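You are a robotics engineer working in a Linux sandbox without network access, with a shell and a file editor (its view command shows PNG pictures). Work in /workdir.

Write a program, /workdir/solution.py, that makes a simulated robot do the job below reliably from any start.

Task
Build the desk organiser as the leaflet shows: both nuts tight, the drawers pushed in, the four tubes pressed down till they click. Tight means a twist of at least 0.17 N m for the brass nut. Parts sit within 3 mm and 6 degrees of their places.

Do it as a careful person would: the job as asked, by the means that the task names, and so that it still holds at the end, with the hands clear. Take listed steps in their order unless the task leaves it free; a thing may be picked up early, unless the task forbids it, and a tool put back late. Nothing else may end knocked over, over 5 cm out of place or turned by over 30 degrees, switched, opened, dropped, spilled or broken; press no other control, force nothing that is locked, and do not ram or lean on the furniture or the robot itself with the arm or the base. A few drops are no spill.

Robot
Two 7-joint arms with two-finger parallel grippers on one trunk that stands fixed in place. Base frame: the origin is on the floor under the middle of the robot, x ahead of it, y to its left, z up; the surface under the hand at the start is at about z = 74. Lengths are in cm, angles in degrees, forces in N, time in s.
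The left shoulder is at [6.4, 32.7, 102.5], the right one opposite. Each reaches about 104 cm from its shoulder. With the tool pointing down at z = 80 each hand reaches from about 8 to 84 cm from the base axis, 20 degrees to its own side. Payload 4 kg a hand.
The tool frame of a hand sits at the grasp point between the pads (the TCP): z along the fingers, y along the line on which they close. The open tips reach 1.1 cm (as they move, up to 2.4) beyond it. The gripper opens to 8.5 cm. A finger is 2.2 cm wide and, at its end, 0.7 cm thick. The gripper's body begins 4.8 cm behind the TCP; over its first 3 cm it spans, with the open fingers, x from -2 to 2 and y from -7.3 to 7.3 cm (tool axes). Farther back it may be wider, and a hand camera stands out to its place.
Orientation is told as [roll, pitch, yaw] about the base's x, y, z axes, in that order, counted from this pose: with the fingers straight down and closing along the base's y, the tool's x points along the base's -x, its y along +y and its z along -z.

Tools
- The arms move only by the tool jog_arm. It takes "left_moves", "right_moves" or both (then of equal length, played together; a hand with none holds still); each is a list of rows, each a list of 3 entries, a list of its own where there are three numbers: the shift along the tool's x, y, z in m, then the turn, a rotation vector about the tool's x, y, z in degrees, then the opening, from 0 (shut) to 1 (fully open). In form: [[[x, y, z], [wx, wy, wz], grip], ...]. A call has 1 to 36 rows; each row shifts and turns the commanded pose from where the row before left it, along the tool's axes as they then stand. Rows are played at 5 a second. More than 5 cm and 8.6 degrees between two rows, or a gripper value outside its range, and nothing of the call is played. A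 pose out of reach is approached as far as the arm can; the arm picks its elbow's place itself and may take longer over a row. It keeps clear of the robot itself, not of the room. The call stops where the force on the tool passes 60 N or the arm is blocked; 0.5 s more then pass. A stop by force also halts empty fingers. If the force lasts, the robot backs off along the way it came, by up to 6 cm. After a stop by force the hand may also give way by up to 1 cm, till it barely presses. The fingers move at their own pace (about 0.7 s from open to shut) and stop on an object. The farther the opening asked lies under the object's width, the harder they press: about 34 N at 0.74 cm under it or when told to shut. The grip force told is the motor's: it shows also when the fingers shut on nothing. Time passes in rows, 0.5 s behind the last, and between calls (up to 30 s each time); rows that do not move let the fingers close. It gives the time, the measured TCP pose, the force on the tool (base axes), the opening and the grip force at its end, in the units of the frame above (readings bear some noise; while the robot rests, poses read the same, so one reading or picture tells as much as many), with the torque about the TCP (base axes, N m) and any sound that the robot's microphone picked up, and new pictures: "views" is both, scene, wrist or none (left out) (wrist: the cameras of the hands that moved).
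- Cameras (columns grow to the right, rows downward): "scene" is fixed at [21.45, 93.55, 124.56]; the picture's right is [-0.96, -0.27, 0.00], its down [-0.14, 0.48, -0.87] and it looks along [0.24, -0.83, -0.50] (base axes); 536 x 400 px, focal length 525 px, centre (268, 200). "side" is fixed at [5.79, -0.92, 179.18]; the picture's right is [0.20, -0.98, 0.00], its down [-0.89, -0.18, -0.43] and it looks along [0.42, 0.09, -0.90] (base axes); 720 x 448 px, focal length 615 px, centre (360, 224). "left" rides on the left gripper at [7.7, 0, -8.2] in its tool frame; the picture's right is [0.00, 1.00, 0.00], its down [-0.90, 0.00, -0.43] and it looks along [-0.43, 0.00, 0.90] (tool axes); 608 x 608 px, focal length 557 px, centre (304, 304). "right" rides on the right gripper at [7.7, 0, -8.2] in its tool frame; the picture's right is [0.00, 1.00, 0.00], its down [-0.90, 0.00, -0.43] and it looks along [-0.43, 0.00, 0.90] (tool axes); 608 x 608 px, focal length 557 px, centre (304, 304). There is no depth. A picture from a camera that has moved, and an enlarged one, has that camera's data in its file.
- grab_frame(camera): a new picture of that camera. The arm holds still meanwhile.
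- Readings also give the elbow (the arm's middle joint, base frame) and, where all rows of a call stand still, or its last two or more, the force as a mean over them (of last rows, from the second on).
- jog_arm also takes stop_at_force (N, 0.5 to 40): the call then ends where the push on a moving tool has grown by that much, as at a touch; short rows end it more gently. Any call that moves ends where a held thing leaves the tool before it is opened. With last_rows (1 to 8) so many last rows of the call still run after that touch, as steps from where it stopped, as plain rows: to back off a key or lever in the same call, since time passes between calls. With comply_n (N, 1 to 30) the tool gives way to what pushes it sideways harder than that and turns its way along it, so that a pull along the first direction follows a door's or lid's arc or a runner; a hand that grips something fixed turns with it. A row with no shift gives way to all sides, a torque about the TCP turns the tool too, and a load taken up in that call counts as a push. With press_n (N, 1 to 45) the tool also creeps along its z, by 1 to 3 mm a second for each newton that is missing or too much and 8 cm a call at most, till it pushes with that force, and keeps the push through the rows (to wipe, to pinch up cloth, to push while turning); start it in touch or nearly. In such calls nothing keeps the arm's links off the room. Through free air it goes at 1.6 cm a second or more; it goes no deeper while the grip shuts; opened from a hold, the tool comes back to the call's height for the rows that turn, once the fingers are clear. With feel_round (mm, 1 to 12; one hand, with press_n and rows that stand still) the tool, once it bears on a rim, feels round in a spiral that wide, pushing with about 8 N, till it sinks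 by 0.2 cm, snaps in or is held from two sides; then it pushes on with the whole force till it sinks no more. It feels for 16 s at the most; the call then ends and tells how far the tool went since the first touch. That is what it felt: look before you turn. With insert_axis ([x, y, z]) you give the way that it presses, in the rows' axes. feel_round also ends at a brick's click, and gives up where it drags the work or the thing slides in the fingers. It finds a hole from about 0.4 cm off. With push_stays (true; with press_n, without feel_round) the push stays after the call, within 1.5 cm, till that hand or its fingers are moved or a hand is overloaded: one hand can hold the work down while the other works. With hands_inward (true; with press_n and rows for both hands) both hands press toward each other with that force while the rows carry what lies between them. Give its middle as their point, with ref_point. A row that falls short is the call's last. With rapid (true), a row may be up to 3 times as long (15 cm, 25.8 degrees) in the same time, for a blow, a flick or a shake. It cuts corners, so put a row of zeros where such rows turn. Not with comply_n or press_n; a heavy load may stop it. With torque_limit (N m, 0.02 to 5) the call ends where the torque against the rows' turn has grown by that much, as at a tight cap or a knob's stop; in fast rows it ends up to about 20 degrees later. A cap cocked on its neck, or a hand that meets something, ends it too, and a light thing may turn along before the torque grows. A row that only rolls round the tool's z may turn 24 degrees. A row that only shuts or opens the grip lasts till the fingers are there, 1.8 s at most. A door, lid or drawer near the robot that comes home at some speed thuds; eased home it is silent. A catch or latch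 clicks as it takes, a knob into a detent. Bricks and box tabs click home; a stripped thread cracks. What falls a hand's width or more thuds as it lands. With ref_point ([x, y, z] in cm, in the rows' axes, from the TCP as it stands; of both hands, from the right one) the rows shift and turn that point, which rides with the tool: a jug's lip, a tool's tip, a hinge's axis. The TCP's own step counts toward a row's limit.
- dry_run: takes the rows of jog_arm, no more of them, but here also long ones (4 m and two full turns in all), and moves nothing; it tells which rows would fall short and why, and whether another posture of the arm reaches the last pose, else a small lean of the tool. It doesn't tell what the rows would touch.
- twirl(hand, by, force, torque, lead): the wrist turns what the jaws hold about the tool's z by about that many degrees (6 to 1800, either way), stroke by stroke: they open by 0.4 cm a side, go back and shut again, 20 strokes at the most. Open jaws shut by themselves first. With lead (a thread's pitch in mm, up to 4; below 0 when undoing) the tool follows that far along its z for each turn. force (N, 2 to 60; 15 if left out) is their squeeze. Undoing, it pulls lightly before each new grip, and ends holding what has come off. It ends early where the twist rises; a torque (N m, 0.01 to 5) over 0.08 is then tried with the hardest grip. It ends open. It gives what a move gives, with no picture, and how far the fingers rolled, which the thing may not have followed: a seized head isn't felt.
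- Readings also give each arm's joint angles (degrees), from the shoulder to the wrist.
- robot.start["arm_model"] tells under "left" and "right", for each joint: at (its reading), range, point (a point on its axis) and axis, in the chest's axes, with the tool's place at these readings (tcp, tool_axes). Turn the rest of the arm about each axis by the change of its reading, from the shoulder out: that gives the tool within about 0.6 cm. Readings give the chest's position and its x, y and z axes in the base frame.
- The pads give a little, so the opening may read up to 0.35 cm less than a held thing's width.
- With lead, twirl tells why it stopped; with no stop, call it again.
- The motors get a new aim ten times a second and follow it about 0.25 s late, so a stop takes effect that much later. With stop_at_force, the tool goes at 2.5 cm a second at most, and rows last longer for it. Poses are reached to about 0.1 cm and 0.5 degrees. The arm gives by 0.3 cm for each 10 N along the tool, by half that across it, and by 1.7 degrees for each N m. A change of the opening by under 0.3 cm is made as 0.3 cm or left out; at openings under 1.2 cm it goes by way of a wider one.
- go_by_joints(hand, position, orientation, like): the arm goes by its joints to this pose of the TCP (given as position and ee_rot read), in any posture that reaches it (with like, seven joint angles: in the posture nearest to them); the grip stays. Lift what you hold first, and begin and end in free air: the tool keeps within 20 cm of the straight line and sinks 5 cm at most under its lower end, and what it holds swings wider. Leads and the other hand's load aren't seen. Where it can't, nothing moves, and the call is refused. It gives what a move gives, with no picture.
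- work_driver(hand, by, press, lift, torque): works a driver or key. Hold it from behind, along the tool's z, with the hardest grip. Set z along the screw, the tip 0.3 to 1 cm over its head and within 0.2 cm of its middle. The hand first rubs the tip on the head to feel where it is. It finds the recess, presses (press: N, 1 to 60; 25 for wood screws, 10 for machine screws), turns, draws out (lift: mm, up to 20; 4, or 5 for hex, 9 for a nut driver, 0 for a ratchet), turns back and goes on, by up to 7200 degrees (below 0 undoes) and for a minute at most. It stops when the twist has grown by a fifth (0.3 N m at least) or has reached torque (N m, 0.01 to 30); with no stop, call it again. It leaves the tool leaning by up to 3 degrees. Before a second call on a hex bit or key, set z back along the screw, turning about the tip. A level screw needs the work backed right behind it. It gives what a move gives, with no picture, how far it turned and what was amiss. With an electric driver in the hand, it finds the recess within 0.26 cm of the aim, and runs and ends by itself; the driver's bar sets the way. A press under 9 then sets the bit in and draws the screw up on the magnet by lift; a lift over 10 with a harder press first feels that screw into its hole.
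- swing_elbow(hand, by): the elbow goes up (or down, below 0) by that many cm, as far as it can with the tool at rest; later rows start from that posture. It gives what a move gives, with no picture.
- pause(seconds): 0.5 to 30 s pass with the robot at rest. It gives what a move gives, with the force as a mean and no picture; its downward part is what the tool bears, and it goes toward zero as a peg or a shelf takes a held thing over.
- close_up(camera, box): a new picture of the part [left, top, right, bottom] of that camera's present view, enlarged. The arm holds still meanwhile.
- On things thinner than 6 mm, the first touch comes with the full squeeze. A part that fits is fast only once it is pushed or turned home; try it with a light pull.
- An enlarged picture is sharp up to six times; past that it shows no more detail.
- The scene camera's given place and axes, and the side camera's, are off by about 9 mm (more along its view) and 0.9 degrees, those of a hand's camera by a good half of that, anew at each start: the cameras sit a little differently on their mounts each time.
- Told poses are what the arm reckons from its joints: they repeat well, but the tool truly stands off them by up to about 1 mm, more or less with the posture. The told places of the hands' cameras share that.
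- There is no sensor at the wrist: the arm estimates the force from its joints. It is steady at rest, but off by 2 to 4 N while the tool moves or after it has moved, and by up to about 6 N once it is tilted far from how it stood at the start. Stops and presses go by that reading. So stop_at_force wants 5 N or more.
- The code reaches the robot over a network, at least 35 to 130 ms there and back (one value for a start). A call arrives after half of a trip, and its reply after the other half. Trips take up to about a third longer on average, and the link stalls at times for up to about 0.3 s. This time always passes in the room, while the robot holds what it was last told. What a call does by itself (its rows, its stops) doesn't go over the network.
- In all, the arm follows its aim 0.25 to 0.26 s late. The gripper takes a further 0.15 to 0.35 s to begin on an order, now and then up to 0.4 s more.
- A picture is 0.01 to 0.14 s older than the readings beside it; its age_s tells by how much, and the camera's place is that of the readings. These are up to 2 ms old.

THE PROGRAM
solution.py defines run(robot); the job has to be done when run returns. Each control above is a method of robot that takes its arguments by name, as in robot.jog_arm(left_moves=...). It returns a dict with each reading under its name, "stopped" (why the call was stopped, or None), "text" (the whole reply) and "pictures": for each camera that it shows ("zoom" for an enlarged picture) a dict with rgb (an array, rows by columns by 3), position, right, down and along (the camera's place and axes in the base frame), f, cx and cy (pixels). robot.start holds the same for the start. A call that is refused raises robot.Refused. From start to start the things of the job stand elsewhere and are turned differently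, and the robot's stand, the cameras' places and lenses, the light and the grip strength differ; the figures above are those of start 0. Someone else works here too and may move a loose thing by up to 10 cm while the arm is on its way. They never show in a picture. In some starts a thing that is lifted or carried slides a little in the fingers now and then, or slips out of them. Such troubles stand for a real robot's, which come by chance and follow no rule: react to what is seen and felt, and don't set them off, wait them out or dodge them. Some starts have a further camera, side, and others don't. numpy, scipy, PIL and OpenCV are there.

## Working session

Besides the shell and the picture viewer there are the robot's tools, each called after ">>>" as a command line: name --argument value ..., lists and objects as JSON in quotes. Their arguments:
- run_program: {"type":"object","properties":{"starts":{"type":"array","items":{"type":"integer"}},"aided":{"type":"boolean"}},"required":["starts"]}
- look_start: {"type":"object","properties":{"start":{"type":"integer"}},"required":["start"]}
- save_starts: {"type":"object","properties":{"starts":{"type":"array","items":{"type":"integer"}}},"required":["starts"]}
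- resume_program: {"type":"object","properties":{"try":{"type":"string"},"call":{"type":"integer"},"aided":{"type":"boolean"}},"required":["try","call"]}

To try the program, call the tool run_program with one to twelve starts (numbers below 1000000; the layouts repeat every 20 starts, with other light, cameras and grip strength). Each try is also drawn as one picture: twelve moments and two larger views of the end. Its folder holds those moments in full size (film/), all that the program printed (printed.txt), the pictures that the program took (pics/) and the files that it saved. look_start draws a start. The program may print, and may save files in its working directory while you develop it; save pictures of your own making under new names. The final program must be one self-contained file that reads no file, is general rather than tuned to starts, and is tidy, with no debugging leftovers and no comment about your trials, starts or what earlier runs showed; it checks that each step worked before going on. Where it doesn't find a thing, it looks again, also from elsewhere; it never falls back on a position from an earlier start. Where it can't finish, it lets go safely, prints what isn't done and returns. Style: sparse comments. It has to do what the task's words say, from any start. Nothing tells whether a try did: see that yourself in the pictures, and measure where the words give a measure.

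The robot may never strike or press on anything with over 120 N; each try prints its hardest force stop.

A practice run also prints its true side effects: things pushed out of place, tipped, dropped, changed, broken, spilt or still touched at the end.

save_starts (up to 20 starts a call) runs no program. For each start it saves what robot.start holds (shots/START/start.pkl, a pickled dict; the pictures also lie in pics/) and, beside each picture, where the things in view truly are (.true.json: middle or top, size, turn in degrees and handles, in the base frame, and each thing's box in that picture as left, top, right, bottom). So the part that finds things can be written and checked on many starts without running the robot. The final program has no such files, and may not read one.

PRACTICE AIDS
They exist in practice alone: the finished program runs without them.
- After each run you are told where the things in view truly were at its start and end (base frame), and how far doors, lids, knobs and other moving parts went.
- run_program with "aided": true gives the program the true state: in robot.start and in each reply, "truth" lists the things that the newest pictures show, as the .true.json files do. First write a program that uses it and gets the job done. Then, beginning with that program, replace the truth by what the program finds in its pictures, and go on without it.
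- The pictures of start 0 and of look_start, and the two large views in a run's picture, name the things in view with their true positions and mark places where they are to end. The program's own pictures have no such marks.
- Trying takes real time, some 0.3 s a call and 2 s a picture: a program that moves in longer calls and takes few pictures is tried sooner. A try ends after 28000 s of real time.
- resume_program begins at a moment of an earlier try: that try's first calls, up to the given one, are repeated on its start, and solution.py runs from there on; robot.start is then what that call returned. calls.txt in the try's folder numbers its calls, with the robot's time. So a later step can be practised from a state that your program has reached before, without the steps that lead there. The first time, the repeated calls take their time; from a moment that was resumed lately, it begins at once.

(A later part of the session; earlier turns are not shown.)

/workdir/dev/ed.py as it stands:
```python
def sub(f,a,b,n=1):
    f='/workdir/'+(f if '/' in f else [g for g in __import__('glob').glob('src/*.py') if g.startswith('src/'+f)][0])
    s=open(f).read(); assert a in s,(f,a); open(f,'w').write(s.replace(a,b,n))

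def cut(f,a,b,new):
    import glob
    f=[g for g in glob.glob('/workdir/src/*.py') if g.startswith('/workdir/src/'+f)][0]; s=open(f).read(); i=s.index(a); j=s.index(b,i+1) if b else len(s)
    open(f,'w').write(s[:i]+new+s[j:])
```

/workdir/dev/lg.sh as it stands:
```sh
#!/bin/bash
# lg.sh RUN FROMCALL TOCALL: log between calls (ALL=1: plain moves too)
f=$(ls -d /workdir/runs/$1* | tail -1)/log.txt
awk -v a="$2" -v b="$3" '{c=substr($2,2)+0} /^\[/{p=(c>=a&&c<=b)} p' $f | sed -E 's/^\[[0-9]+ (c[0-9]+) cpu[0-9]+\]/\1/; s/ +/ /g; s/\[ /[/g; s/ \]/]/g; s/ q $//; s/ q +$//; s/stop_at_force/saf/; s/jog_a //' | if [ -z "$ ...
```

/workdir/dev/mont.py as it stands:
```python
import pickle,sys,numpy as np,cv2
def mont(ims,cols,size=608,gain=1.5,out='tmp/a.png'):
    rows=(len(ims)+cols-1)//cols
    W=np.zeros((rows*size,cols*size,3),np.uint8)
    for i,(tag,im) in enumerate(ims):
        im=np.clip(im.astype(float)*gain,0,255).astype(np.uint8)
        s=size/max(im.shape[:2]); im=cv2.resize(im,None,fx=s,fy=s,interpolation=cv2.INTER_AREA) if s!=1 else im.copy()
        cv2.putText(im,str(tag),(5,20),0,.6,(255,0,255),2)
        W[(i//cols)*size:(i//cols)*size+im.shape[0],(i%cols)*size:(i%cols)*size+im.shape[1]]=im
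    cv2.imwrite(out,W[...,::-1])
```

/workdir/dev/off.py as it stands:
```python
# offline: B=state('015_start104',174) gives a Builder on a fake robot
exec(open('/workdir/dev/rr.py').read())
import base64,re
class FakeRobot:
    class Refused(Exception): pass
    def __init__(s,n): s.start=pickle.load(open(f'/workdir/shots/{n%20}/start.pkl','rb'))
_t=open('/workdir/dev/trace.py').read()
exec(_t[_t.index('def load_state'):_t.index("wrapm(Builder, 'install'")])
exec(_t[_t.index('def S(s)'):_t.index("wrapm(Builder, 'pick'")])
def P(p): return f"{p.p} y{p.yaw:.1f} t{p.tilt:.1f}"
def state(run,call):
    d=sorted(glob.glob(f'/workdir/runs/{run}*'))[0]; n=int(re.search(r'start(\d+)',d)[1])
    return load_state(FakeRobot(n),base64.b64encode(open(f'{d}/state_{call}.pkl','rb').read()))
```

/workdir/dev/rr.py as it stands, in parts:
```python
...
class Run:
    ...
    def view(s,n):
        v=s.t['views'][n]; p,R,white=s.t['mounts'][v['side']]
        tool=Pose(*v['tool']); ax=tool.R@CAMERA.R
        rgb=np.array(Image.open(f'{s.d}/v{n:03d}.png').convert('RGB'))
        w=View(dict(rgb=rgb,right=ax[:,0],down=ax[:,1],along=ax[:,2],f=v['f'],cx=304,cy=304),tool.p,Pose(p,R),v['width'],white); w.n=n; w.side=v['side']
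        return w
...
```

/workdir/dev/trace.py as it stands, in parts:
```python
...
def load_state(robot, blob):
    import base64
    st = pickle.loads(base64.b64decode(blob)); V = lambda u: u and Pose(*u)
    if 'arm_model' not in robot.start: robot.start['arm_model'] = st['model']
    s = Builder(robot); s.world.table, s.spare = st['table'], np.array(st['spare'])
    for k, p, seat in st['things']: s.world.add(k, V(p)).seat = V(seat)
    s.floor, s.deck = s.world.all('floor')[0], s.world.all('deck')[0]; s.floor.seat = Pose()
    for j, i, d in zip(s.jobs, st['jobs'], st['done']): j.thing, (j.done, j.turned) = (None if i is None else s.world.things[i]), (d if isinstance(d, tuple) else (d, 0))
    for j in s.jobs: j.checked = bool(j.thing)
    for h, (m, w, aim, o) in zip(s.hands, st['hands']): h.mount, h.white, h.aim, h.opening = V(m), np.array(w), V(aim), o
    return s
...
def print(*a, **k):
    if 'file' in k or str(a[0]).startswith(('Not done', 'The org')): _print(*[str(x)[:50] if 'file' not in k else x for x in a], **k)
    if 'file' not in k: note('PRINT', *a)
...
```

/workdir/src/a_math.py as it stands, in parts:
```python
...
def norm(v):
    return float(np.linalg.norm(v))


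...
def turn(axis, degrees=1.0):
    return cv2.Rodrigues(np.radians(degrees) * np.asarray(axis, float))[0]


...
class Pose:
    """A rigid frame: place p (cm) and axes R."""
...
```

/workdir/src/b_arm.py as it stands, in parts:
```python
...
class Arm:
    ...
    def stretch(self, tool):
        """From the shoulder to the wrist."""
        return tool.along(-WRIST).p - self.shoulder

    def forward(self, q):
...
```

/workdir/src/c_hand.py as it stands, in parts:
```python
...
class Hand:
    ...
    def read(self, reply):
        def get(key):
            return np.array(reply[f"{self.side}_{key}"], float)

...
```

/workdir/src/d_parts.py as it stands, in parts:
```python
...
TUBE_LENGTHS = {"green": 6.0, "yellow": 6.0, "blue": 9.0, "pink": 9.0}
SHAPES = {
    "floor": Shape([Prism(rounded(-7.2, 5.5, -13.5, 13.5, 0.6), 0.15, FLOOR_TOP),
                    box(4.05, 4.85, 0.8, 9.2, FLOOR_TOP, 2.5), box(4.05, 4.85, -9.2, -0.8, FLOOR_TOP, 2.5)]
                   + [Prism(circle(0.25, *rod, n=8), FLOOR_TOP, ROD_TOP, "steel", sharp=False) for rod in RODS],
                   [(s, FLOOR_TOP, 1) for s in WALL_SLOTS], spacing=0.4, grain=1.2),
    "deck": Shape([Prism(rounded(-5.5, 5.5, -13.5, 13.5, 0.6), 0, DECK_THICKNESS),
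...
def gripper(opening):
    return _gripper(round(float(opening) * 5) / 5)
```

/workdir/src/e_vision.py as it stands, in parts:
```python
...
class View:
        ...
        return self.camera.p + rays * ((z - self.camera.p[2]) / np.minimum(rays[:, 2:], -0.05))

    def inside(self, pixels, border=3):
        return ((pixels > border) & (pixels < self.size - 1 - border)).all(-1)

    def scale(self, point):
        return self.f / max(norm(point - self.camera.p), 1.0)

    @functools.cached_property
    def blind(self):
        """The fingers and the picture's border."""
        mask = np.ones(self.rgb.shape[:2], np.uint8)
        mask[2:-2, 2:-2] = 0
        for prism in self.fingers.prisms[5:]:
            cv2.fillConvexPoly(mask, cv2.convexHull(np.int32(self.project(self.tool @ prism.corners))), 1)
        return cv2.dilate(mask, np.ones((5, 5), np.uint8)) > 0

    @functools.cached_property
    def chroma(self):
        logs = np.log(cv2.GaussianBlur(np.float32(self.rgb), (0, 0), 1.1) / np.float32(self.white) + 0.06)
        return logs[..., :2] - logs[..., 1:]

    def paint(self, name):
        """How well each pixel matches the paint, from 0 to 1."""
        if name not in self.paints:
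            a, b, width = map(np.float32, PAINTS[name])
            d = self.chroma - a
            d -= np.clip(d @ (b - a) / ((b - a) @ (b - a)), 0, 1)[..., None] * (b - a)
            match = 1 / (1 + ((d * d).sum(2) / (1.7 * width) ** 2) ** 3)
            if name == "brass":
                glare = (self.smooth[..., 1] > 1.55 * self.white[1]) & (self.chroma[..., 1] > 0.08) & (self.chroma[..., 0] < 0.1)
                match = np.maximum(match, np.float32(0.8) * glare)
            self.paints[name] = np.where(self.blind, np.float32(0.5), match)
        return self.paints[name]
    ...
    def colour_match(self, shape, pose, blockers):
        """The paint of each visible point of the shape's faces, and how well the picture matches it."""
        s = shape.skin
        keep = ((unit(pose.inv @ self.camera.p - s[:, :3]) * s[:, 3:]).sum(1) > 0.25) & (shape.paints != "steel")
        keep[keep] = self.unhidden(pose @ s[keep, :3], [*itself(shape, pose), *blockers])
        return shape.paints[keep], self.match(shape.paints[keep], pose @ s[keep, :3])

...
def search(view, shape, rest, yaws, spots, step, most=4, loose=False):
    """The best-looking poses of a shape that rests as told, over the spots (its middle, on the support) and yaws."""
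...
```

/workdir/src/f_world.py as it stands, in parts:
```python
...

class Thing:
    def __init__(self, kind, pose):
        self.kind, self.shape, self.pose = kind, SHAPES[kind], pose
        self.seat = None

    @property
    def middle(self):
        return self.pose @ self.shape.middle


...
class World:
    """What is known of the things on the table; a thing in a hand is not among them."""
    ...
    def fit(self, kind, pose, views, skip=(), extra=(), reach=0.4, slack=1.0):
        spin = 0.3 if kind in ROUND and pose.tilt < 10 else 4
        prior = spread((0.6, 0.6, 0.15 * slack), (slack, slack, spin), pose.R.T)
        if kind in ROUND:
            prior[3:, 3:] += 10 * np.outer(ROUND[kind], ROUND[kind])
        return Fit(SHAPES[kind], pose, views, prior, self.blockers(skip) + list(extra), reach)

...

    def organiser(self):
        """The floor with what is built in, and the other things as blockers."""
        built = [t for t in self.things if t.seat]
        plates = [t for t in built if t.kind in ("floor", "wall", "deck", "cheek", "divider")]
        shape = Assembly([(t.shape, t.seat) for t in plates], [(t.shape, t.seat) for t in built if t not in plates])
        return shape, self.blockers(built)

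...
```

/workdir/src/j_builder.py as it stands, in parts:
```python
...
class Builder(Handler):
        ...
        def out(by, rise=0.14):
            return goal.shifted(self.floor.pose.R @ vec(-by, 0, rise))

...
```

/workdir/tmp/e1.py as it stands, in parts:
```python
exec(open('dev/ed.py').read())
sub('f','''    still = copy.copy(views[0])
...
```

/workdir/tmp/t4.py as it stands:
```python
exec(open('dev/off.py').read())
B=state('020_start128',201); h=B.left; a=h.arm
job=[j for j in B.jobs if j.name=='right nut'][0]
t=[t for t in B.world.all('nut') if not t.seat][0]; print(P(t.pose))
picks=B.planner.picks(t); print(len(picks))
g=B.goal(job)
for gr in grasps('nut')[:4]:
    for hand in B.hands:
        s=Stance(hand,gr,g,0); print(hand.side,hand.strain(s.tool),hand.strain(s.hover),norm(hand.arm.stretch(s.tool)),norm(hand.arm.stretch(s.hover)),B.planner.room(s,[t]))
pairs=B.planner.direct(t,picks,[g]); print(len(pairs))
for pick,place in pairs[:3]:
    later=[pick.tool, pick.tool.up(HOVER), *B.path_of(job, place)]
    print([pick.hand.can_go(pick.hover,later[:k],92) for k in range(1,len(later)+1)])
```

```bash
cd /workdir && ls runs/020_start128/*.pkl; ALL=1 W=230 dev/lg.sh 020_start128 190 260 | head -90; time python tmp/t4.py
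```

```text
runs/020_start128/state_112.pkl
runs/020_start128/state_132.pkl
runs/020_start128/state_162.pkl
runs/020_start128/state_201.pkl
runs/020_start128/state_218.pkl
runs/020_start128/state_61.pkl
runs/020_start128/state_87.pkl
runs/020_start128/trace.pkl
c190 ! l 4 {'saf': 8} [69.09 24.41 83.62] [0.1 0.3 0.8] F [0.2 0.3 0.9] w 3.73 0.1
c191 ! twirl l 0 {'by': 720, 'force': 20, 'torque': 0.06, 'lead': 0.8} [69.06 24.42 83.5] [0. 0.2 -179.2] F [0.2 0.7 -1.3] w 3.81 0.0 q [-14 71 -70 56 -116 -85 142] ['fingers rolled: 720.0', 'strokes: 5']
c192 l 1 [69.06 24.43 83.49] [0. 0.2 -179.2] F [0.1 0.9 -1.2] w 3.81 0.1
c193 l 2 [69.05 24.44 87.03] [0. 0.2 -179.2] F [0. 0.8 -2.6] w 3.81 0.1
c195 l 28 [69.05 24.45 86.98] [0.2 -0.2 0.9] F [-1.1 0.8 1.9] w 3.81 0.1 q [-8 60 -46 54 -141 -78 -29] 
c196 look 38 left [69.05 24.45 86.98] y-179.1 t179.6
c196 FIT 60 base organiser [38] [67.3 12.49 74.05] y1.0 t0.0 q0.97 s0.99 c0.97 n184 d[-0. 0.02 -0.01 -0.01 0. 0.02]
c196 FIT 61 fit nut [38] [69.06 24.41 80.73] y1.0 t0.3 q0.85 s0.88 c0.94 n151 d[-0.04 -0. 0.07 0.07 0.25 -0.]
c196 off left nut [-0.04 -0. 0.28] [0.07 0.25 -0.]
c197 l 3 [69.13 24.46 85.06] [0.2 0. 0.9] F [0. 0. 0.2] w 3.81 0.0
c198 ! l 4 {'saf': 8} [69.14 24.48 83.47] [0.2 0. 0.9] F [0.5 -0.4 1.4] w 3.81 0.0
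c199 ! twirl l 0 {'by': 696.0, 'force': 20, 'torque': 0.06, 'lead': 0.8} [69.1 24.46 83.42] [0.5 -0.2 -155.2] F [0.4 0.5 -0.5] w 3.81 0.0 q [-14 70 -68 56 -119 -84 119] ['fingers rolled: 696.0', 'strokes: 5']
c200 l 1 [69.1 24.46 83.42] [0.5 -0.2 -155.2] F [0.2 0.3 -0.1] w 3.81 0.1
c201 l 2 [69.07 24.47 86.88] [0.6 -0.2 -155.2] F [0.1 -1. -0.4] w 3.81 0.0
c201 === JOB right nut
c201 PRINT right nut: no way to hold the right nut was found
c201 === JOB right nut
c201 PRINT right nut: no way to hold the right nut was found
c202 l 1 [69.08 24.48 86.89] [0.5 -0.2 -155.2] F [0.2 -0.8 -0.4] w 8.48 0.0
c204 l 23 [53.71 40.45 109.03] [0.2 9.9 0.3] F [0.4 -1. -0.6] w 8.48 0.0 q [-28 38 -46 55 -155 -106 -9] 
c205 look 39 left [53.71 40.45 109.03] y-179.8 t170.3
c207 l 10 [59.09 47.26 99.02] [0. 5.1 -49.8] F [1.1 -0.5 -0.2] w 8.48 0.0 q [-36 47 -55 63 -140 -90 39] 
c208 look 40 left [59.09 47.26 99.02] y130.2 t175.0
c210 l 11 [25.89 55.94 105.95] [0.1 -0.1 -50.] F [2.2 0.4 -0.3] w 8.48 0.0 q [-122 22 -97 103 -158 -81 71] 
c212 r 36 [53.14 -20.43 108.77] [-0.1 9.6 -15.9] F [0.1 0. -0.9] w 8.53 0.1 q [8 32 -9 57 0 100 148] 
c213 r 4 [54.66 -18.46 108.9] [-0.3 10.2 0.] F [0.4 0.4 -0.5] w 8.53 0.0
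c214 look 41 right [54.66 -18.46 108.9] y179.9 t169.9
c216 r 36 [62.04 -25.71 107.95] [-2. 2.7 84.1] F [0.4 1.3 -1.3] w 8.53 0.0 q [28 39 47 52 -25 96 -88] 
c217 r 7 [63.08 -26.68 107.83] [-2.3 1.8 45.] F [-0.1 0.8 -0.8] w 8.53 0.0
c218 look 42 right [63.08 -26.68 107.83] y-135.0 t177.1
c218 FIT 62 find divider [39, 40, 41, 42] [69.07 32.08 75.27] y-0.2 t0.2 q0.94 s0.95 c0.97 n419 
c218 FIT 63 find reel [39, 40, 41, 42] [56.55 34.1 76.86] y-0.6 t0.0 q0.73 s0.97 c0.69 n256 
c218 FIT 64 find drawer [39, 40, 41, 42] [55.29 -10.86 75.35] y-3.7 t0.2 q0.92 s0.92 c0.98 n813 
c218 FIT 65 find drawer [39, 40, 41, 42] [51.6 -26.44 75.35] y-24.9 t0.2 q0.88 s0.88 c0.95 n765 
c218 FIT 66 find cheek [39, 40, 41, 42] [57.55 43.09 75.25] y0.0 t0.2 q0.93 s0.94 c0.97 n436 
c218 FIT 67 find cheek [39, 40, 41, 42] [57.58 47.6 75.21] y0.1 t0.2 q0.92 s0.93 c0.96 n349 
c218 FIT 68 find blue [39, 40, 41, 42] [69.43 -9.4 75.31] y-0.0 t0.2 q0.85 s0.86 c0.94 n353 
c218 FIT 69 find pink [39, 40, 41, 42] [68.66 -20.62 75.34] y0.0 t0.1 q0.94 s0.95 c0.96 n352 
c218 FIT 70 find green [39, 40, 41, 42] [68.33 -26.2 75.36] y0.0 t0.2 q0.79 s0.87 c0.83 n303 
c218 FIT 71 find yellow [39, 40, 41, 42] [69.05 -15. 75.32] y-0.0 t0.3 q0.95 s0.96 c0.96 n306 
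c218 FIT 72 find nut [39, 40, 41, 42] [51.94 42.01 75.28] y0.0 t0.0 q0.79 s0.80 c0.95 n287 
c218 === JOB right nut
c218 PRINT right nut: no way to hold the right nut was found
c218 === JOB right nut
c218 PRINT right nut: no way to hold the right nut was found
c218 PRINT a part cannot be got at
c220 r 14 [25.91 -55.96 106.] [0. 0.2 45.1] F [1.6 0. -1.4] w 8.53 0.0 q [30 -7 74 106 7 76 -93] 
c220 PRINT Not done: right nut, left drawer, right drawer, green tube, yellow tube, blue tube, pink tube, inner cheek, outer cheek, divider, reel
c220 END
[52.06 41.99 75.29] y0.0 t0.0
42
left 1.7775288452694162 1.965135590046581 72.33286359484661 72.60030120646061 0.5759999313347283
right inf 1.9756016983679219 72.96484627596206 72.59591759793453 0.5759999313347283
left 2.677402185896937 2.864556316653357 72.33286359484661 72.60030120646061 0.5759999313347283
right inf 2.8743553919611933 72.96484627596206 72.59591759793453 0.5759999313347283
left 1.7475797170426308 1.9640673614035118 72.28774508364499 72.59963799226657 0.2959999313351273
right inf 1.974065754560683 72.92021871942262 72.59509214545079 0.2959999313351273
left 2.647453057670151 2.8635439516770544 72.28774508364499 72.59963799226657 0.2959999313351273
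right inf 2.8729076011350387 72.92021871942262 72.59509214545079 0.2959999313351273
36
[True, True, True, True, True, True, True, True, True, True]
[True, True, True, True, True, True, True, True, True, True]
[True, True, True, True, True, True, True, True, True, True]
real	0m14.450s
user	0m13.963s
sys	0m0.142s
```

```bash
cd /workdir && cat > tmp/t5.py <<'E'
exec(open('dev/off.py').read())
st=pickle.load(open('runs/020_start128/state_201.pkl','rb'))
s=pickle.load(open('shots/8/start.pkl','rb'))
print(s['chest position'], s['chest axes'])
for side in ('left','right'):
    for k in st['model'][side]:
        print(side,k,abs(np.array(st['model'][side][k],float)-np.array(s['arm_model'][side][k],float)).max())
E
python tmp/t5.py; head -30 runs/020_start128/calls.txt | cut -c1-200; ls runs/020_start128 | head -20
```

```text
[-0.0, 0.01, 102.47] [[1.0, 0.0, 0.0], [0.0, 1.0, 0.0], [0.0, 0.0, 1.0]]
left at 297.84000000000003
left range 0.0
left point 22.12
left axis 1.0301
left slides 0.0
left tcp 11.489999999999995
left tool_axes 0.0018
right at 27.010000000000005
right range 0.0
right point 16.03
right axis 0.43400000000000005
right slides 0.0
right tcp 16.04
right tool_axes 0.001
1 0.8 s jog_arm
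2 1.7 s jog_arm
3 2.2 s dry_run
4 6.4 s jog_arm
5 6.6 s dry_run
6 9.2 s jog_arm
7 9.4 s grab_frame
8 12.2 s dry_run
9 14.4 s jog_arm
10 14.6 s grab_frame
11 14.8 s dry_run
12 22.7 s jog_arm
13 24.1 s jog_arm
14 24.2 s grab_frame
15 24.5 s dry_run
16 32.4 s jog_arm
17 34.4 s jog_arm
18 34.5 s grab_frame
19 34.8 s dry_run
20 38.0 s jog_arm
21 38.2 s grab_frame
22 45.2 s dry_run
23 49.2 s jog_arm
24 52.8 s jog_arm
25 60.4 s go_by_joints
26 60.6 s dry_run
27 63.7 s jog_arm
28 63.9 s grab_frame
29 64.1 s dry_run
30 72.1 s jog_arm
calls.txt
film
film.png
log.txt
pics
printed.txt
solution.py
state_112.pkl
state_132.pkl
state_162.pkl
state_201.pkl
state_218.pkl
state_61.pkl
state_87.pkl
trace.pkl
v000.png
v001.png
v002.png
v003.png
v004.png
```

```bash
cd /workdir && python - <<'E'
exec(open('dev/ed.py').read())
s=open('dev/trace.py').read()
s=s.replace("if 'arm_model' not in robot.start: robot.start['arm_model'] = st['model']","robot.start['arm_model'] = st['model']")
open('dev/trace.py','w').write(s)
E
python tmp/t4.py; cat > tmp/t5.py <<'E'
exec(open('dev/off.py').read())
for run in ('020_start128','020_start118','020_start119','020_start114','020_start115'):
    f=sorted(glob.glob(f'runs/{run}/state_*.pkl'))[0]; B=state(run,int(re.search(r'state_(\d+)',f)[1]))
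    for h in B.hands:
        a=h.arm; out=[]
        for q4 in (25,20,15,10,5,0):
            q=a.zero.copy(); q[3]=q4; p,pts,ax=a.forward(q); out.append(norm(a.stretch(p)))
        print(run,h.side,a.shoulder,np.round(out,2),a.low[3],a.high[3], norm(a.tool.p-a.points[5]))
E
python tmp/t5.py
```

```text
[52.06 41.99 75.29] y0.0 t0.0
42
left inf 1.96782615484335 72.75166578138665 72.5978131748397 0.5759999313347283
right inf 1.973836658473226 72.72290855233425 72.5979217965858 0.5759999313347283
left inf 2.866833098395664 72.75166578138665 72.5978131748397 0.5759999313347283
right inf 2.87288161172575 72.72290855233425 72.5979217965858 0.5759999313347283
left inf 1.9664434987831696 72.70680801052629 72.59703515816115 0.2959999313351273
right inf 1.9724778553627744 72.67813203281423 72.59715832508431 0.2959999313351273
left inf 2.865528211127076 72.70680801052629 72.59703515816115 0.2959999313351273
right inf 2.871598610060785 72.67813203281423 72.59715832508431 0.2959999313351273
0
020_start128 left [  5.61  33.38 102.47] [71.72 72.35 72.85 73.21 73.44 73.53] 2.0 145.0 30.950059773771052
020_start128 right [  6.31 -33.43 102.47] [71.79 72.41 72.89 73.23 73.44 73.51] 2.0 145.0 30.950014539576554
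020_start118 left [  6.01  33.54 102.47] [71.75 72.37 72.86 73.21 73.43 73.51] 2.0 145.0 30.95001292407044
020_start118 right [  5.83 -33.5  102.47] [71.71 72.34 72.84 73.2  73.42 73.51] 2.0 145.0 30.95002100161173
020_start119 left [  6.37  32.62 102.48] [71.94 72.53 72.98 73.3  73.48 73.53] 2.0 145.0 30.950014539578866
020_start119 right [  6.15 -33.52 102.48] [71.77 72.39 72.88 73.23 73.44 73.52] 2.0 145.0 30.95000646203592
020_start114 left [  6.29  33.44 102.48] [71.94 72.53 72.98 73.3  73.48 73.52] 2.0 145.0 30.950054927253362
020_start114 right [  6.2  -33.51 102.48] [71.77 72.39 72.88 73.22 73.44 73.51] 2.0 145.0 30.95006462028794
020_start115 left [  5.9   33.52 102.49] [71.73 72.35 72.85 73.2  73.42 73.5 ] 2.0 145.0 30.950006462035905
020_start115 right [  5.98 -33.55 102.49] [71.73 72.36 72.85 73.21 73.43 73.51] 2.0 145.0 30.9501373179726
```

```bash
cd /workdir && for d in runs/020_*; do echo $d $(grep "twirl" $d/log.txt | grep -E "'torque': 0.25|rose" | sed -E "s/.*'torque': ([0-9.]+).*\} \[ *([-0-9.]+) +([-0-9.]+).*rolled: ([-0-9.]+).*/\1@\3:\4/"); done; grep -h "twirl" runs/020_start119/log.txt | tail -3 | cut -c1-420
```

```text
runs/020_start114 0.06@-0.59:335.0 0.25@23.19:393.0 0.25@-0.6:2.0 0.25@23.2:11.0
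runs/020_start115 0.06@-10.07:323.0 0.25@13.72:403.0 0.25@-10.03:22.0 0.25@13.79:22.0
runs/020_start116 0.06@-15.67:333.0 0.25@8.03:416.0 0.25@-15.68:2.0 0.25@8.02:2.0
runs/020_start118 0.06@-16.04:323.0 0.25@7.85:418.0 0.25@-16.05:17.0 0.25@7.86:1.0
runs/020_start119 0.06@-0.43:324.0 0.25@23.24:409.0 0.25@-0.47:17.0 0.25@23.26:153.0
runs/020_start128
runs/020_start129 0.06@-10.94:313.0 0.25@12.9:396.0 0.25@-10.9:2.0 0.25@12.88:2.0
runs/020_start131 0.06@-10.75:347.0 0.25@13.11:396.0 0.25@-10.68:17.0 0.25@13.09:2.0
[763 c235 cpu68]    ! twirl l 0 {'by': 640, 'force': 20, 'torque': 0.25, 'lead': 0.8} [68.71 23.24 83.28] [ 0.2  0.1 -9.8] F [-0.8  1.7 -2.3] w 3.76 0.0 q [  -9   64  -50   57 -135  -76  -22] ['fingers rolled: 409.0', 'strokes: 5', 'stopped: the twist at the wrist rose to the torque asked for']
[787 c246 cpu68]    ! twirl l 0 {'by': 640, 'force': 20, 'torque': 0.25, 'lead': 0.8} [66.68 -0.47 83.16] [  0.    0.3 -24.9] F [-1.3  1.   0.3] w 3.76 0.1 q [  18   72  -51   32 -132  -86  -18] ['fingers rolled: 17.0', 'strokes: 2', 'stopped: the twist at the wrist rose to the torque asked for']
[840 c257 cpu69]    ! twirl l 0 {'by': 640, 'force': 20, 'torque': 0.25, 'lead': 0.8} [68.65 23.26 83.33] [   0.3   -0.3 -109. ] F [-1.5  2.  -0.2] w 3.76 0.1 q [ -12   68  -62   57 -124  -80   73] ['fingers rolled: 153.0', 'strokes: 6', 'stopped: the twist at the wrist rose to the torque asked for']
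```

```bash
cd /workdir && python - <<'E'
exec(open('dev/ed.py').read())
sub('f','''class Thing:''','''def lookalikes(kind):
    """The turns that leave most of a part's outline as it is."""
    height = {"nut": 1.8, "drawer": 3.93, "divider": 7.5, "cheek": 4.4, **TUBE_LENGTHS}.get(kind)
    spins = [Pose(R=turn(Z, a)) for a in {"drawer": (90, 180, 270), "deck": (180,)}.get(kind, ())]
    return spins + [Pose(height * Z, turn(Y, 180)) @ s for s in [Pose(), *spins] if height]


class Thing:''')
E
cat > tmp/t6.py <<'E'
exec(open('dev/off.py').read())
import sys
res={}
for run in sys.argv[1:]:
    R=Run(run); W=World()
    for i,f in enumerate(R.t['fits']):
        if f['tag'] in('refit','find') and lookalikes(f['kind']) and f['q']>0.45:
            vs=[R.view(n) for n in f['views']]
            for v,c in zip(vs,f['cams']): v.camera=Pose(*c)
            bl=[(SHAPES.get(k) or gripper(k),Pose(p,r),m) for k,p,r,m in f['blockers']]
            pose=Pose(*f['pose']); k=f['kind']
            own=W.fit(k,pose,vs,extra=bl,reach=0.25)
            riv=[W.fit(k,pose@l,vs,extra=bl,reach=0.25) for l in lookalikes(k)]
            d=max(r.quality for r in riv)-own.quality
            kk=('tube' if k in TUBE_LENGTHS else k, f['tag'], pose.tilt>20)
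            res.setdefault(kk,[]).append(round(d,2))
            if d>-0.02: print(run,i,k,f['tag'],P(pose),round(own.quality,2),round(d,2))
for k,v in sorted(res.items()): print(k,len(v),sorted(v)[::-1][:6],np.median(v))
E
cat dev/lib.py | head -8; time python tmp/t6.py 020_start118 020_start114 020_start129
```

```text
import glob,pickle,sys,time,json
sys.path.insert(0,'/workdir/dev')
from mont import mont
exec(''.join(open(f).read() for f in sorted(glob.glob('/workdir/src/*.py'))))
np.set_printoptions(precision=2,suppress=True,linewidth=200)
def overlay(view,items,blockers=(),up=2,gain=1.4):
    im=cv2.resize(np.clip(view.rgb*gain,0,255).astype(np.uint8),None,fx=up,fy=up,interpolation=cv2.INTER_CUBIC)
    for shape,pose in items:
020_start118 46 nut refit [47.3  25.69 77.24] y180.0 t179.2 0.7 0.25
020_start118 47 nut refit [47.37 25.59 75.32] y-0.0 t0.0 0.63 0.01
020_start118 49 nut refit [47.31 25.56 76.72] y180.0 t180.0 0.48 0.03
020_start118 61 nut refit [48.73 33.98 76.72] y-0.0 t180.0 0.64 0.03
020_start118 64 nut refit [50.2  -4.03 75.96] y-179.9 t179.4 0.73 0.13
020_start118 66 nut refit [50.21 -4.03 75.92] y-179.9 t178.9 0.77 0.08
020_start118 83 drawer refit [ 52.11 -28.48  75.3 ] y-96.1 t0.0 0.85 0.03
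020_start118 84 drawer find [ 52.13 -28.46  75.37] y-96.1 t0.2 0.85 0.04
020_start118 85 drawer refit [ 52.13 -28.49  75.3 ] y-96.1 t0.1 0.85 0.03
020_start118 86 drawer find [ 52.13 -28.48  75.36] y-96.1 t0.2 0.85 0.02
020_start118 87 drawer find [ 52.25 -23.86  75.41] y101.9 t0.4 0.8 0.13
020_start118 88 drawer refit [ 52.25 -23.79  75.37] y101.9 t0.4 0.5 0.39
020_start118 89 drawer refit [ 52.24 -23.8   75.37] y102.0 t0.5 0.47 0.44
020_start118 104 drawer refit [ 55.65 -39.38  75.39] y0.9 t0.3 0.87 0.0
020_start118 105 drawer refit [ 55.72 -39.35  75.29] y1.0 t0.0 0.8 0.02
020_start114 4 drawer find [ 46.3  -10.89  75.32] y-106.3 t0.8 0.93 -0.01
020_start114 5 drawer find [ 46.83 -27.62  75.31] y24.6 t0.3 0.92 0.04
020_start114 44 nut refit [52.89 38.95 76.71] y-45.0 t180.0 0.57 0.21
020_start114 46 nut refit [52.78 39.09 77.15] y-45.0 t179.2 0.59 0.25
020_start114 57 nut refit [43.38 52.65 75.25] y153.6 t90.0 0.7 0.15
020_start114 59 nut refit [43.38 52.68 75.24] y13.4 t90.0 0.64 0.15
020_start114 63 nut refit [43.2  55.57 75.86] y180.0 t179.7 0.65 0.21
020_start114 65 nut refit [43.18 55.57 75.9 ] y180.0 t179.5 0.65 0.21
020_start114 82 drawer refit [ 46.29 -10.98  75.29] y-106.6 t0.0 0.81 0.05
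020_start114 83 drawer find [ 46.3  -10.96  75.35] y-106.5 t0.1 0.81 0.05
020_start114 84 drawer refit [ 46.29 -10.98  75.3 ] y-106.5 t0.1 0.82 0.04
020_start114 97 drawer refit [ 46.74 -27.76  75.37] y24.6 t0.3 0.84 0.0
020_start114 98 drawer refit [ 46.77 -27.77  75.36] y24.7 t0.4 0.83 0.01
020_start129 5 drawer find [ 39.05 -33.11  75.38] y175.3 t0.2 0.92 0.02
020_start129 47 nut refit [32.67 28.21 77.14] y60.0 t179.8 0.7 0.2
020_start129 49 nut refit [32.67 28.2  77.16] y60.0 t179.7 0.71 0.17
020_start129 52 nut refit [31.99 28.19 77.24] y180.0 t179.2 0.82 0.09
020_start129 54 nut refit [31.98 28.2  77.27] y180.0 t179.0 0.76 0.17
020_start129 64 nut refit [28.71 34.68 77.18] y180.0 t179.8 0.78 0.13
020_start129 66 nut refit [28.69 34.68 77.19] y-180.0 t179.5 0.76 0.12
020_start129 83 drawer refit [ 35.85 -20.87  75.28] y1.0 t0.0 0.85 0.03
020_start129 84 drawer refit [ 35.88 -20.87  75.29] y0.9 t0.1 0.83 -0.0
020_start129 85 drawer find [ 35.86 -20.85  75.34] y1.0 t0.2 0.81 -0.02
020_start129 98 drawer refit [ 39.12 -33.07  75.39] y175.3 t0.2 0.86 0.02
020_start129 99 drawer refit [ 39.1  -33.08  75.38] y175.4 t0.1 0.83 0.05
('cheek', 'find', False) 6 [-0.42, -0.45, -0.52, -0.54, -0.62, -0.64] -0.53
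('cheek', 'refit', False) 8 [-0.26, -0.29, -0.33, -0.33, -0.35, -0.35] -0.33999999999999997
('deck', 'find', False) 4 [-0.3, -0.31, -0.35, -0.46] -0.32999999999999996
('deck', 'refit', False) 6 [-0.31, -0.32, -0.35, -0.35, -0.36, -0.37] -0.35
('divider', 'find', False) 3 [-0.44, -0.46, -0.49] -0.46
('divider', 'refit', False) 4 [-0.7, -0.73, -0.75, -0.76] -0.74
('drawer', 'find', False) 11 [0.13, 0.05, 0.04, 0.04, 0.02, 0.02] 0.02
('drawer', 'refit', False) 14 [0.44, 0.39, 0.05, 0.05, 0.04, 0.03] 0.03
('nut', 'find', False) 6 [-0.15, -0.23, -0.26, -0.26, -0.26, -0.37] -0.26
('nut', 'find', True) 3 [-0.14, -0.18, -0.27] -0.18
('nut', 'refit', False) 17 [0.01, -0.05, -0.07, -0.08, -0.09, -0.1] -0.12
('nut', 'refit', True) 20 [0.25, 0.25, 0.21, 0.21, 0.21, 0.2] 0.14
('tube', 'find', False) 11 [-0.04, -0.04, -0.04, -0.07, -0.07, -0.08] -0.08
('tube', 'find', True) 4 [-0.09, -0.1, -0.19, -0.2] -0.14500000000000002
('tube', 'refit', False) 20 [-0.05, -0.05, -0.06, -0.07, -0.09, -0.09] -0.1
('tube', 'refit', True) 4 [-0.03, -0.05, -0.11, -0.14] -0.08
real	0m45.153s
user	0m44.617s
sys	0m0.317s
```

```bash
cd /workdir && python - <<'E'
exec(open('dev/ed.py').read())
cut('e','''    @functools.cached_property
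    def colour(self):''','''    @property
    def quality''','''    @functools.cached_property
    def matches(self):
        return [np.concatenate(m) for m in zip(*(v.colour_match(self.shape, self.pose, self.blockers) for v in self.views))]

    @property
    def colour(self):
        paints, match = self.matches
        _, kind, counts = np.unique(paints, return_inverse=True, return_counts=True)
        weight = counts[kind] ** -0.5
        return float((match @ weight + 0.25) / (weight.sum() + 0.5))

    @property
    def marks(self):
        """How clearly the faces of a second colour show where they should, from -1 to 1."""
        paints, match = self.matches
        return float(np.tanh((2 * match[paints != self.shape.paints[0]] - 1).sum() / 10))

''')
sub('f','''    def organiser(self):''','''    def right_way_round(self, kind, fit, skip):
        """The fit itself, or that of a lookalike pose if it matches clearly better."""
        twins = [self.fit(kind, fit.pose @ twin, fit.views, skip, reach=0.25) for twin in lookalikes(kind)]
        return max([fit, *twins], key=lambda f: f.quality + 0.15 * f.marks + 0.03 * (f is fit))

    def organiser(self):''')
E
cat > tmp/t6.py <<'E'
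exec(open('dev/off.py').read())
import sys
res={}
for run in sys.argv[1:]:
    R=Run(run); W=World()
    for i,f in enumerate(R.t['fits']):
        if f['tag'] in('refit','find') and f['kind']=='drawer' and f['q']>0.45:
            vs=[R.view(n) for n in f['views']]
            for v,c in zip(vs,f['cams']): v.camera=Pose(*c)
            bl=[(SHAPES.get(k) or gripper(k),Pose(p,r),m) for k,p,r,m in f['blockers']]
            pose=Pose(*f['pose']); k=f['kind']
            own=W.fit(k,pose,vs,extra=bl,reach=0.25)
            riv=[W.fit(k,pose@l,vs,extra=bl,reach=0.25) for l in lookalikes(k)]
            m=lambda f:f.quality+0.15*f.marks
            print(run,i,f['tag'],round(own.quality,2),round(own.marks,2),np.round([m(r)-m(own) for r in riv],2))
E
time python tmp/t6.py 020_start118 020_start114 020_start129 020_start115 020_start116 020_start119 020_start131
```

```text
020_start118 4 find 0.95 0.01 [-0.26 -0.48 -0.37 -0.54 -0.24  0.03 -0.33]
020_start118 5 find 0.95 0.9 [-0.54 -0.38 -0.49 -0.41 -0.65 -0.05 -0.58]
020_start118 83 refit 0.85 1.0 [-0.52 -0.31 -0.58 -0.35 -0.5   0.03 -0.61]
020_start118 84 find 0.85 1.0 [-0.56 -0.33 -0.59 -0.36 -0.5   0.04 -0.6 ]
020_start118 85 refit 0.85 1.0 [-0.49 -0.32 -0.63 -0.39 -0.5   0.03 -0.65]
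020_start118 86 find 0.85 1.0 [-0.33 -0.33 -0.59 -0.44 -0.43  0.02 -0.63]
020_start118 87 find 0.8 -0.83 [-0.2   0.36 -0.14  0.39 -0.12  0.09 -0.15]
020_start118 88 refit 0.5 -1.0 [ 0.26  0.54  0.19  0.52  0.32 -0.04  0.27]
020_start118 89 refit 0.47 -1.0 [ 0.31  0.59  0.16  0.57  0.34 -0.04  0.17]
020_start118 104 refit 0.87 1.0 [-0.56 -0.34 -0.46 -0.35 -0.66  0.   -0.46]
020_start118 105 refit 0.8 1.0 [-0.55 -0.35 -0.42 -0.36 -0.63  0.02 -0.43]
020_start114 4 find 0.93 0.11 [-0.3  -0.49 -0.37 -0.53 -0.32  0.03 -0.4 ]
020_start114 5 find 0.92 0.65 [-0.48 -0.32 -0.4  -0.34 -0.51  0.   -0.5 ]
020_start114 82 refit 0.81 1.0 [-0.49 -0.31 -0.59 -0.32 -0.5   0.05 -0.59]
020_start114 83 find 0.81 1.0 [-0.49 -0.29 -0.6  -0.32 -0.5   0.05 -0.59]
020_start114 84 refit 0.82 1.0 [-0.5  -0.31 -0.61 -0.36 -0.54  0.04 -0.63]
020_start114 97 refit 0.84 1.0 [-0.54 -0.3  -0.36 -0.33 -0.62  0.   -0.36]
020_start114 98 refit 0.83 1.0 [-0.65 -0.33 -0.4  -0.38 -0.69  0.01 -0.42]
020_start129 4 find 0.94 0.8 [-0.63 -0.39 -0.4  -0.41 -0.68 -0.06 -0.35]
020_start129 5 find 0.92 0.81 [-0.5  -0.38 -0.52 -0.37 -0.42  0.02 -0.47]
020_start129 83 refit 0.85 1.0 [-0.43 -0.28 -0.6  -0.37 -0.52  0.03 -0.64]
020_start129 84 refit 0.83 1.0 [-0.44 -0.28 -0.62 -0.4  -0.52 -0.   -0.66]
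020_start129 85 find 0.81 1.0 [-0.32 -0.33 -0.49 -0.45 -0.42 -0.02 -0.57]
020_start129 98 refit 0.86 1.0 [-0.54 -0.31 -0.56 -0.38 -0.65  0.02 -0.54]
020_start129 99 refit 0.83 1.0 [-0.6  -0.3  -0.53 -0.38 -0.66  0.05 -0.51]
020_start115 4 find 0.94 0.63 [-0.73 -0.38 -0.44 -0.4  -0.77 -0.02 -0.45]
020_start115 5 find 0.89 0.74 [-0.35 -0.33 -0.48 -0.36 -0.32  0.05 -0.4 ]
020_start115 83 refit 0.85 1.0 [-0.46 -0.27 -0.63 -0.36 -0.55  0.01 -0.67]
020_start115 84 refit 0.8 1.0 [-0.45 -0.25 -0.61 -0.36 -0.54  0.04 -0.68]
020_start115 85 refit 0.81 1.0 [-0.35 -0.28 -0.59 -0.44 -0.42 -0.   -0.59]
020_start115 103 refit 0.85 1.0 [-0.62 -0.3  -0.57 -0.32 -0.65 -0.   -0.52]
020_start115 104 refit 0.83 1.0 [-0.61 -0.31 -0.46 -0.36 -0.7   0.01 -0.5 ]
020_start116 4 find 0.92 0.71 [-0.48 -0.37 -0.47 -0.41 -0.5  -0.05 -0.46]
020_start116 5 find 0.91 0.29 [-0.42 -0.59 -0.47 -0.58 -0.34 -0.07 -0.46]
020_start116 78 refit 0.84 1.0 [-0.59 -0.34 -0.67 -0.39 -0.54 -0.   -0.64]
020_start116 79 refit 0.83 1.0 [-0.47 -0.34 -0.68 -0.41 -0.53 -0.01 -0.68]
020_start116 92 refit 0.86 1.0 [-0.58 -0.33 -0.37 -0.36 -0.67 -0.   -0.4 ]
020_start116 93 refit 0.83 1.0 [-0.6  -0.32 -0.34 -0.38 -0.67  0.06 -0.41]
020_start119 4 find 0.93 0.79 [-0.6  -0.36 -0.43 -0.36 -0.65 -0.05 -0.3 ]
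020_start119 5 find 0.91 0.74 [-0.47 -0.37 -0.57 -0.38 -0.33  0.   -0.49]
020_start119 78 refit 0.83 1.0 [-0.55 -0.35 -0.7  -0.41 -0.56  0.02 -0.67]
020_start119 79 refit 0.77 1.0 [-0.58 -0.39 -0.76 -0.48 -0.59 -0.03 -0.75]
020_start119 92 refit 0.85 1.0 [-0.56 -0.3  -0.53 -0.36 -0.64  0.02 -0.5 ]
020_start119 93 refit 0.86 1.0 [-0.65 -0.36 -0.56 -0.41 -0.76 -0.01 -0.6 ]
020_start131 4 find 0.95 0.8 [-0.52 -0.37 -0.53 -0.36 -0.51  0.01 -0.52]
020_start131 5 find 0.95 0.88 [-0.65 -0.41 -0.42 -0.37 -0.76 -0.03 -0.43]
020_start131 85 find 0.96 0.95 [-0.58 -0.32 -0.6  -0.39 -0.6  -0.01 -0.61]
020_start131 86 refit 0.88 1.0 [-0.51 -0.31 -0.6  -0.39 -0.53 -0.04 -0.6 ]
020_start131 87 refit 0.81 1.0 [-0.42 -0.31 -0.62 -0.42 -0.49 -0.04 -0.6 ]
020_start131 100 refit 0.9 1.0 [-0.47 -0.31 -0.66 -0.42 -0.53 -0.07 -0.75]
020_start131 101 refit 0.89 1.0 [-0.5  -0.33 -0.71 -0.45 -0.52 -0.09 -0.77]
real	0m35.459s
user	0m35.249s
sys	0m0.348s
```

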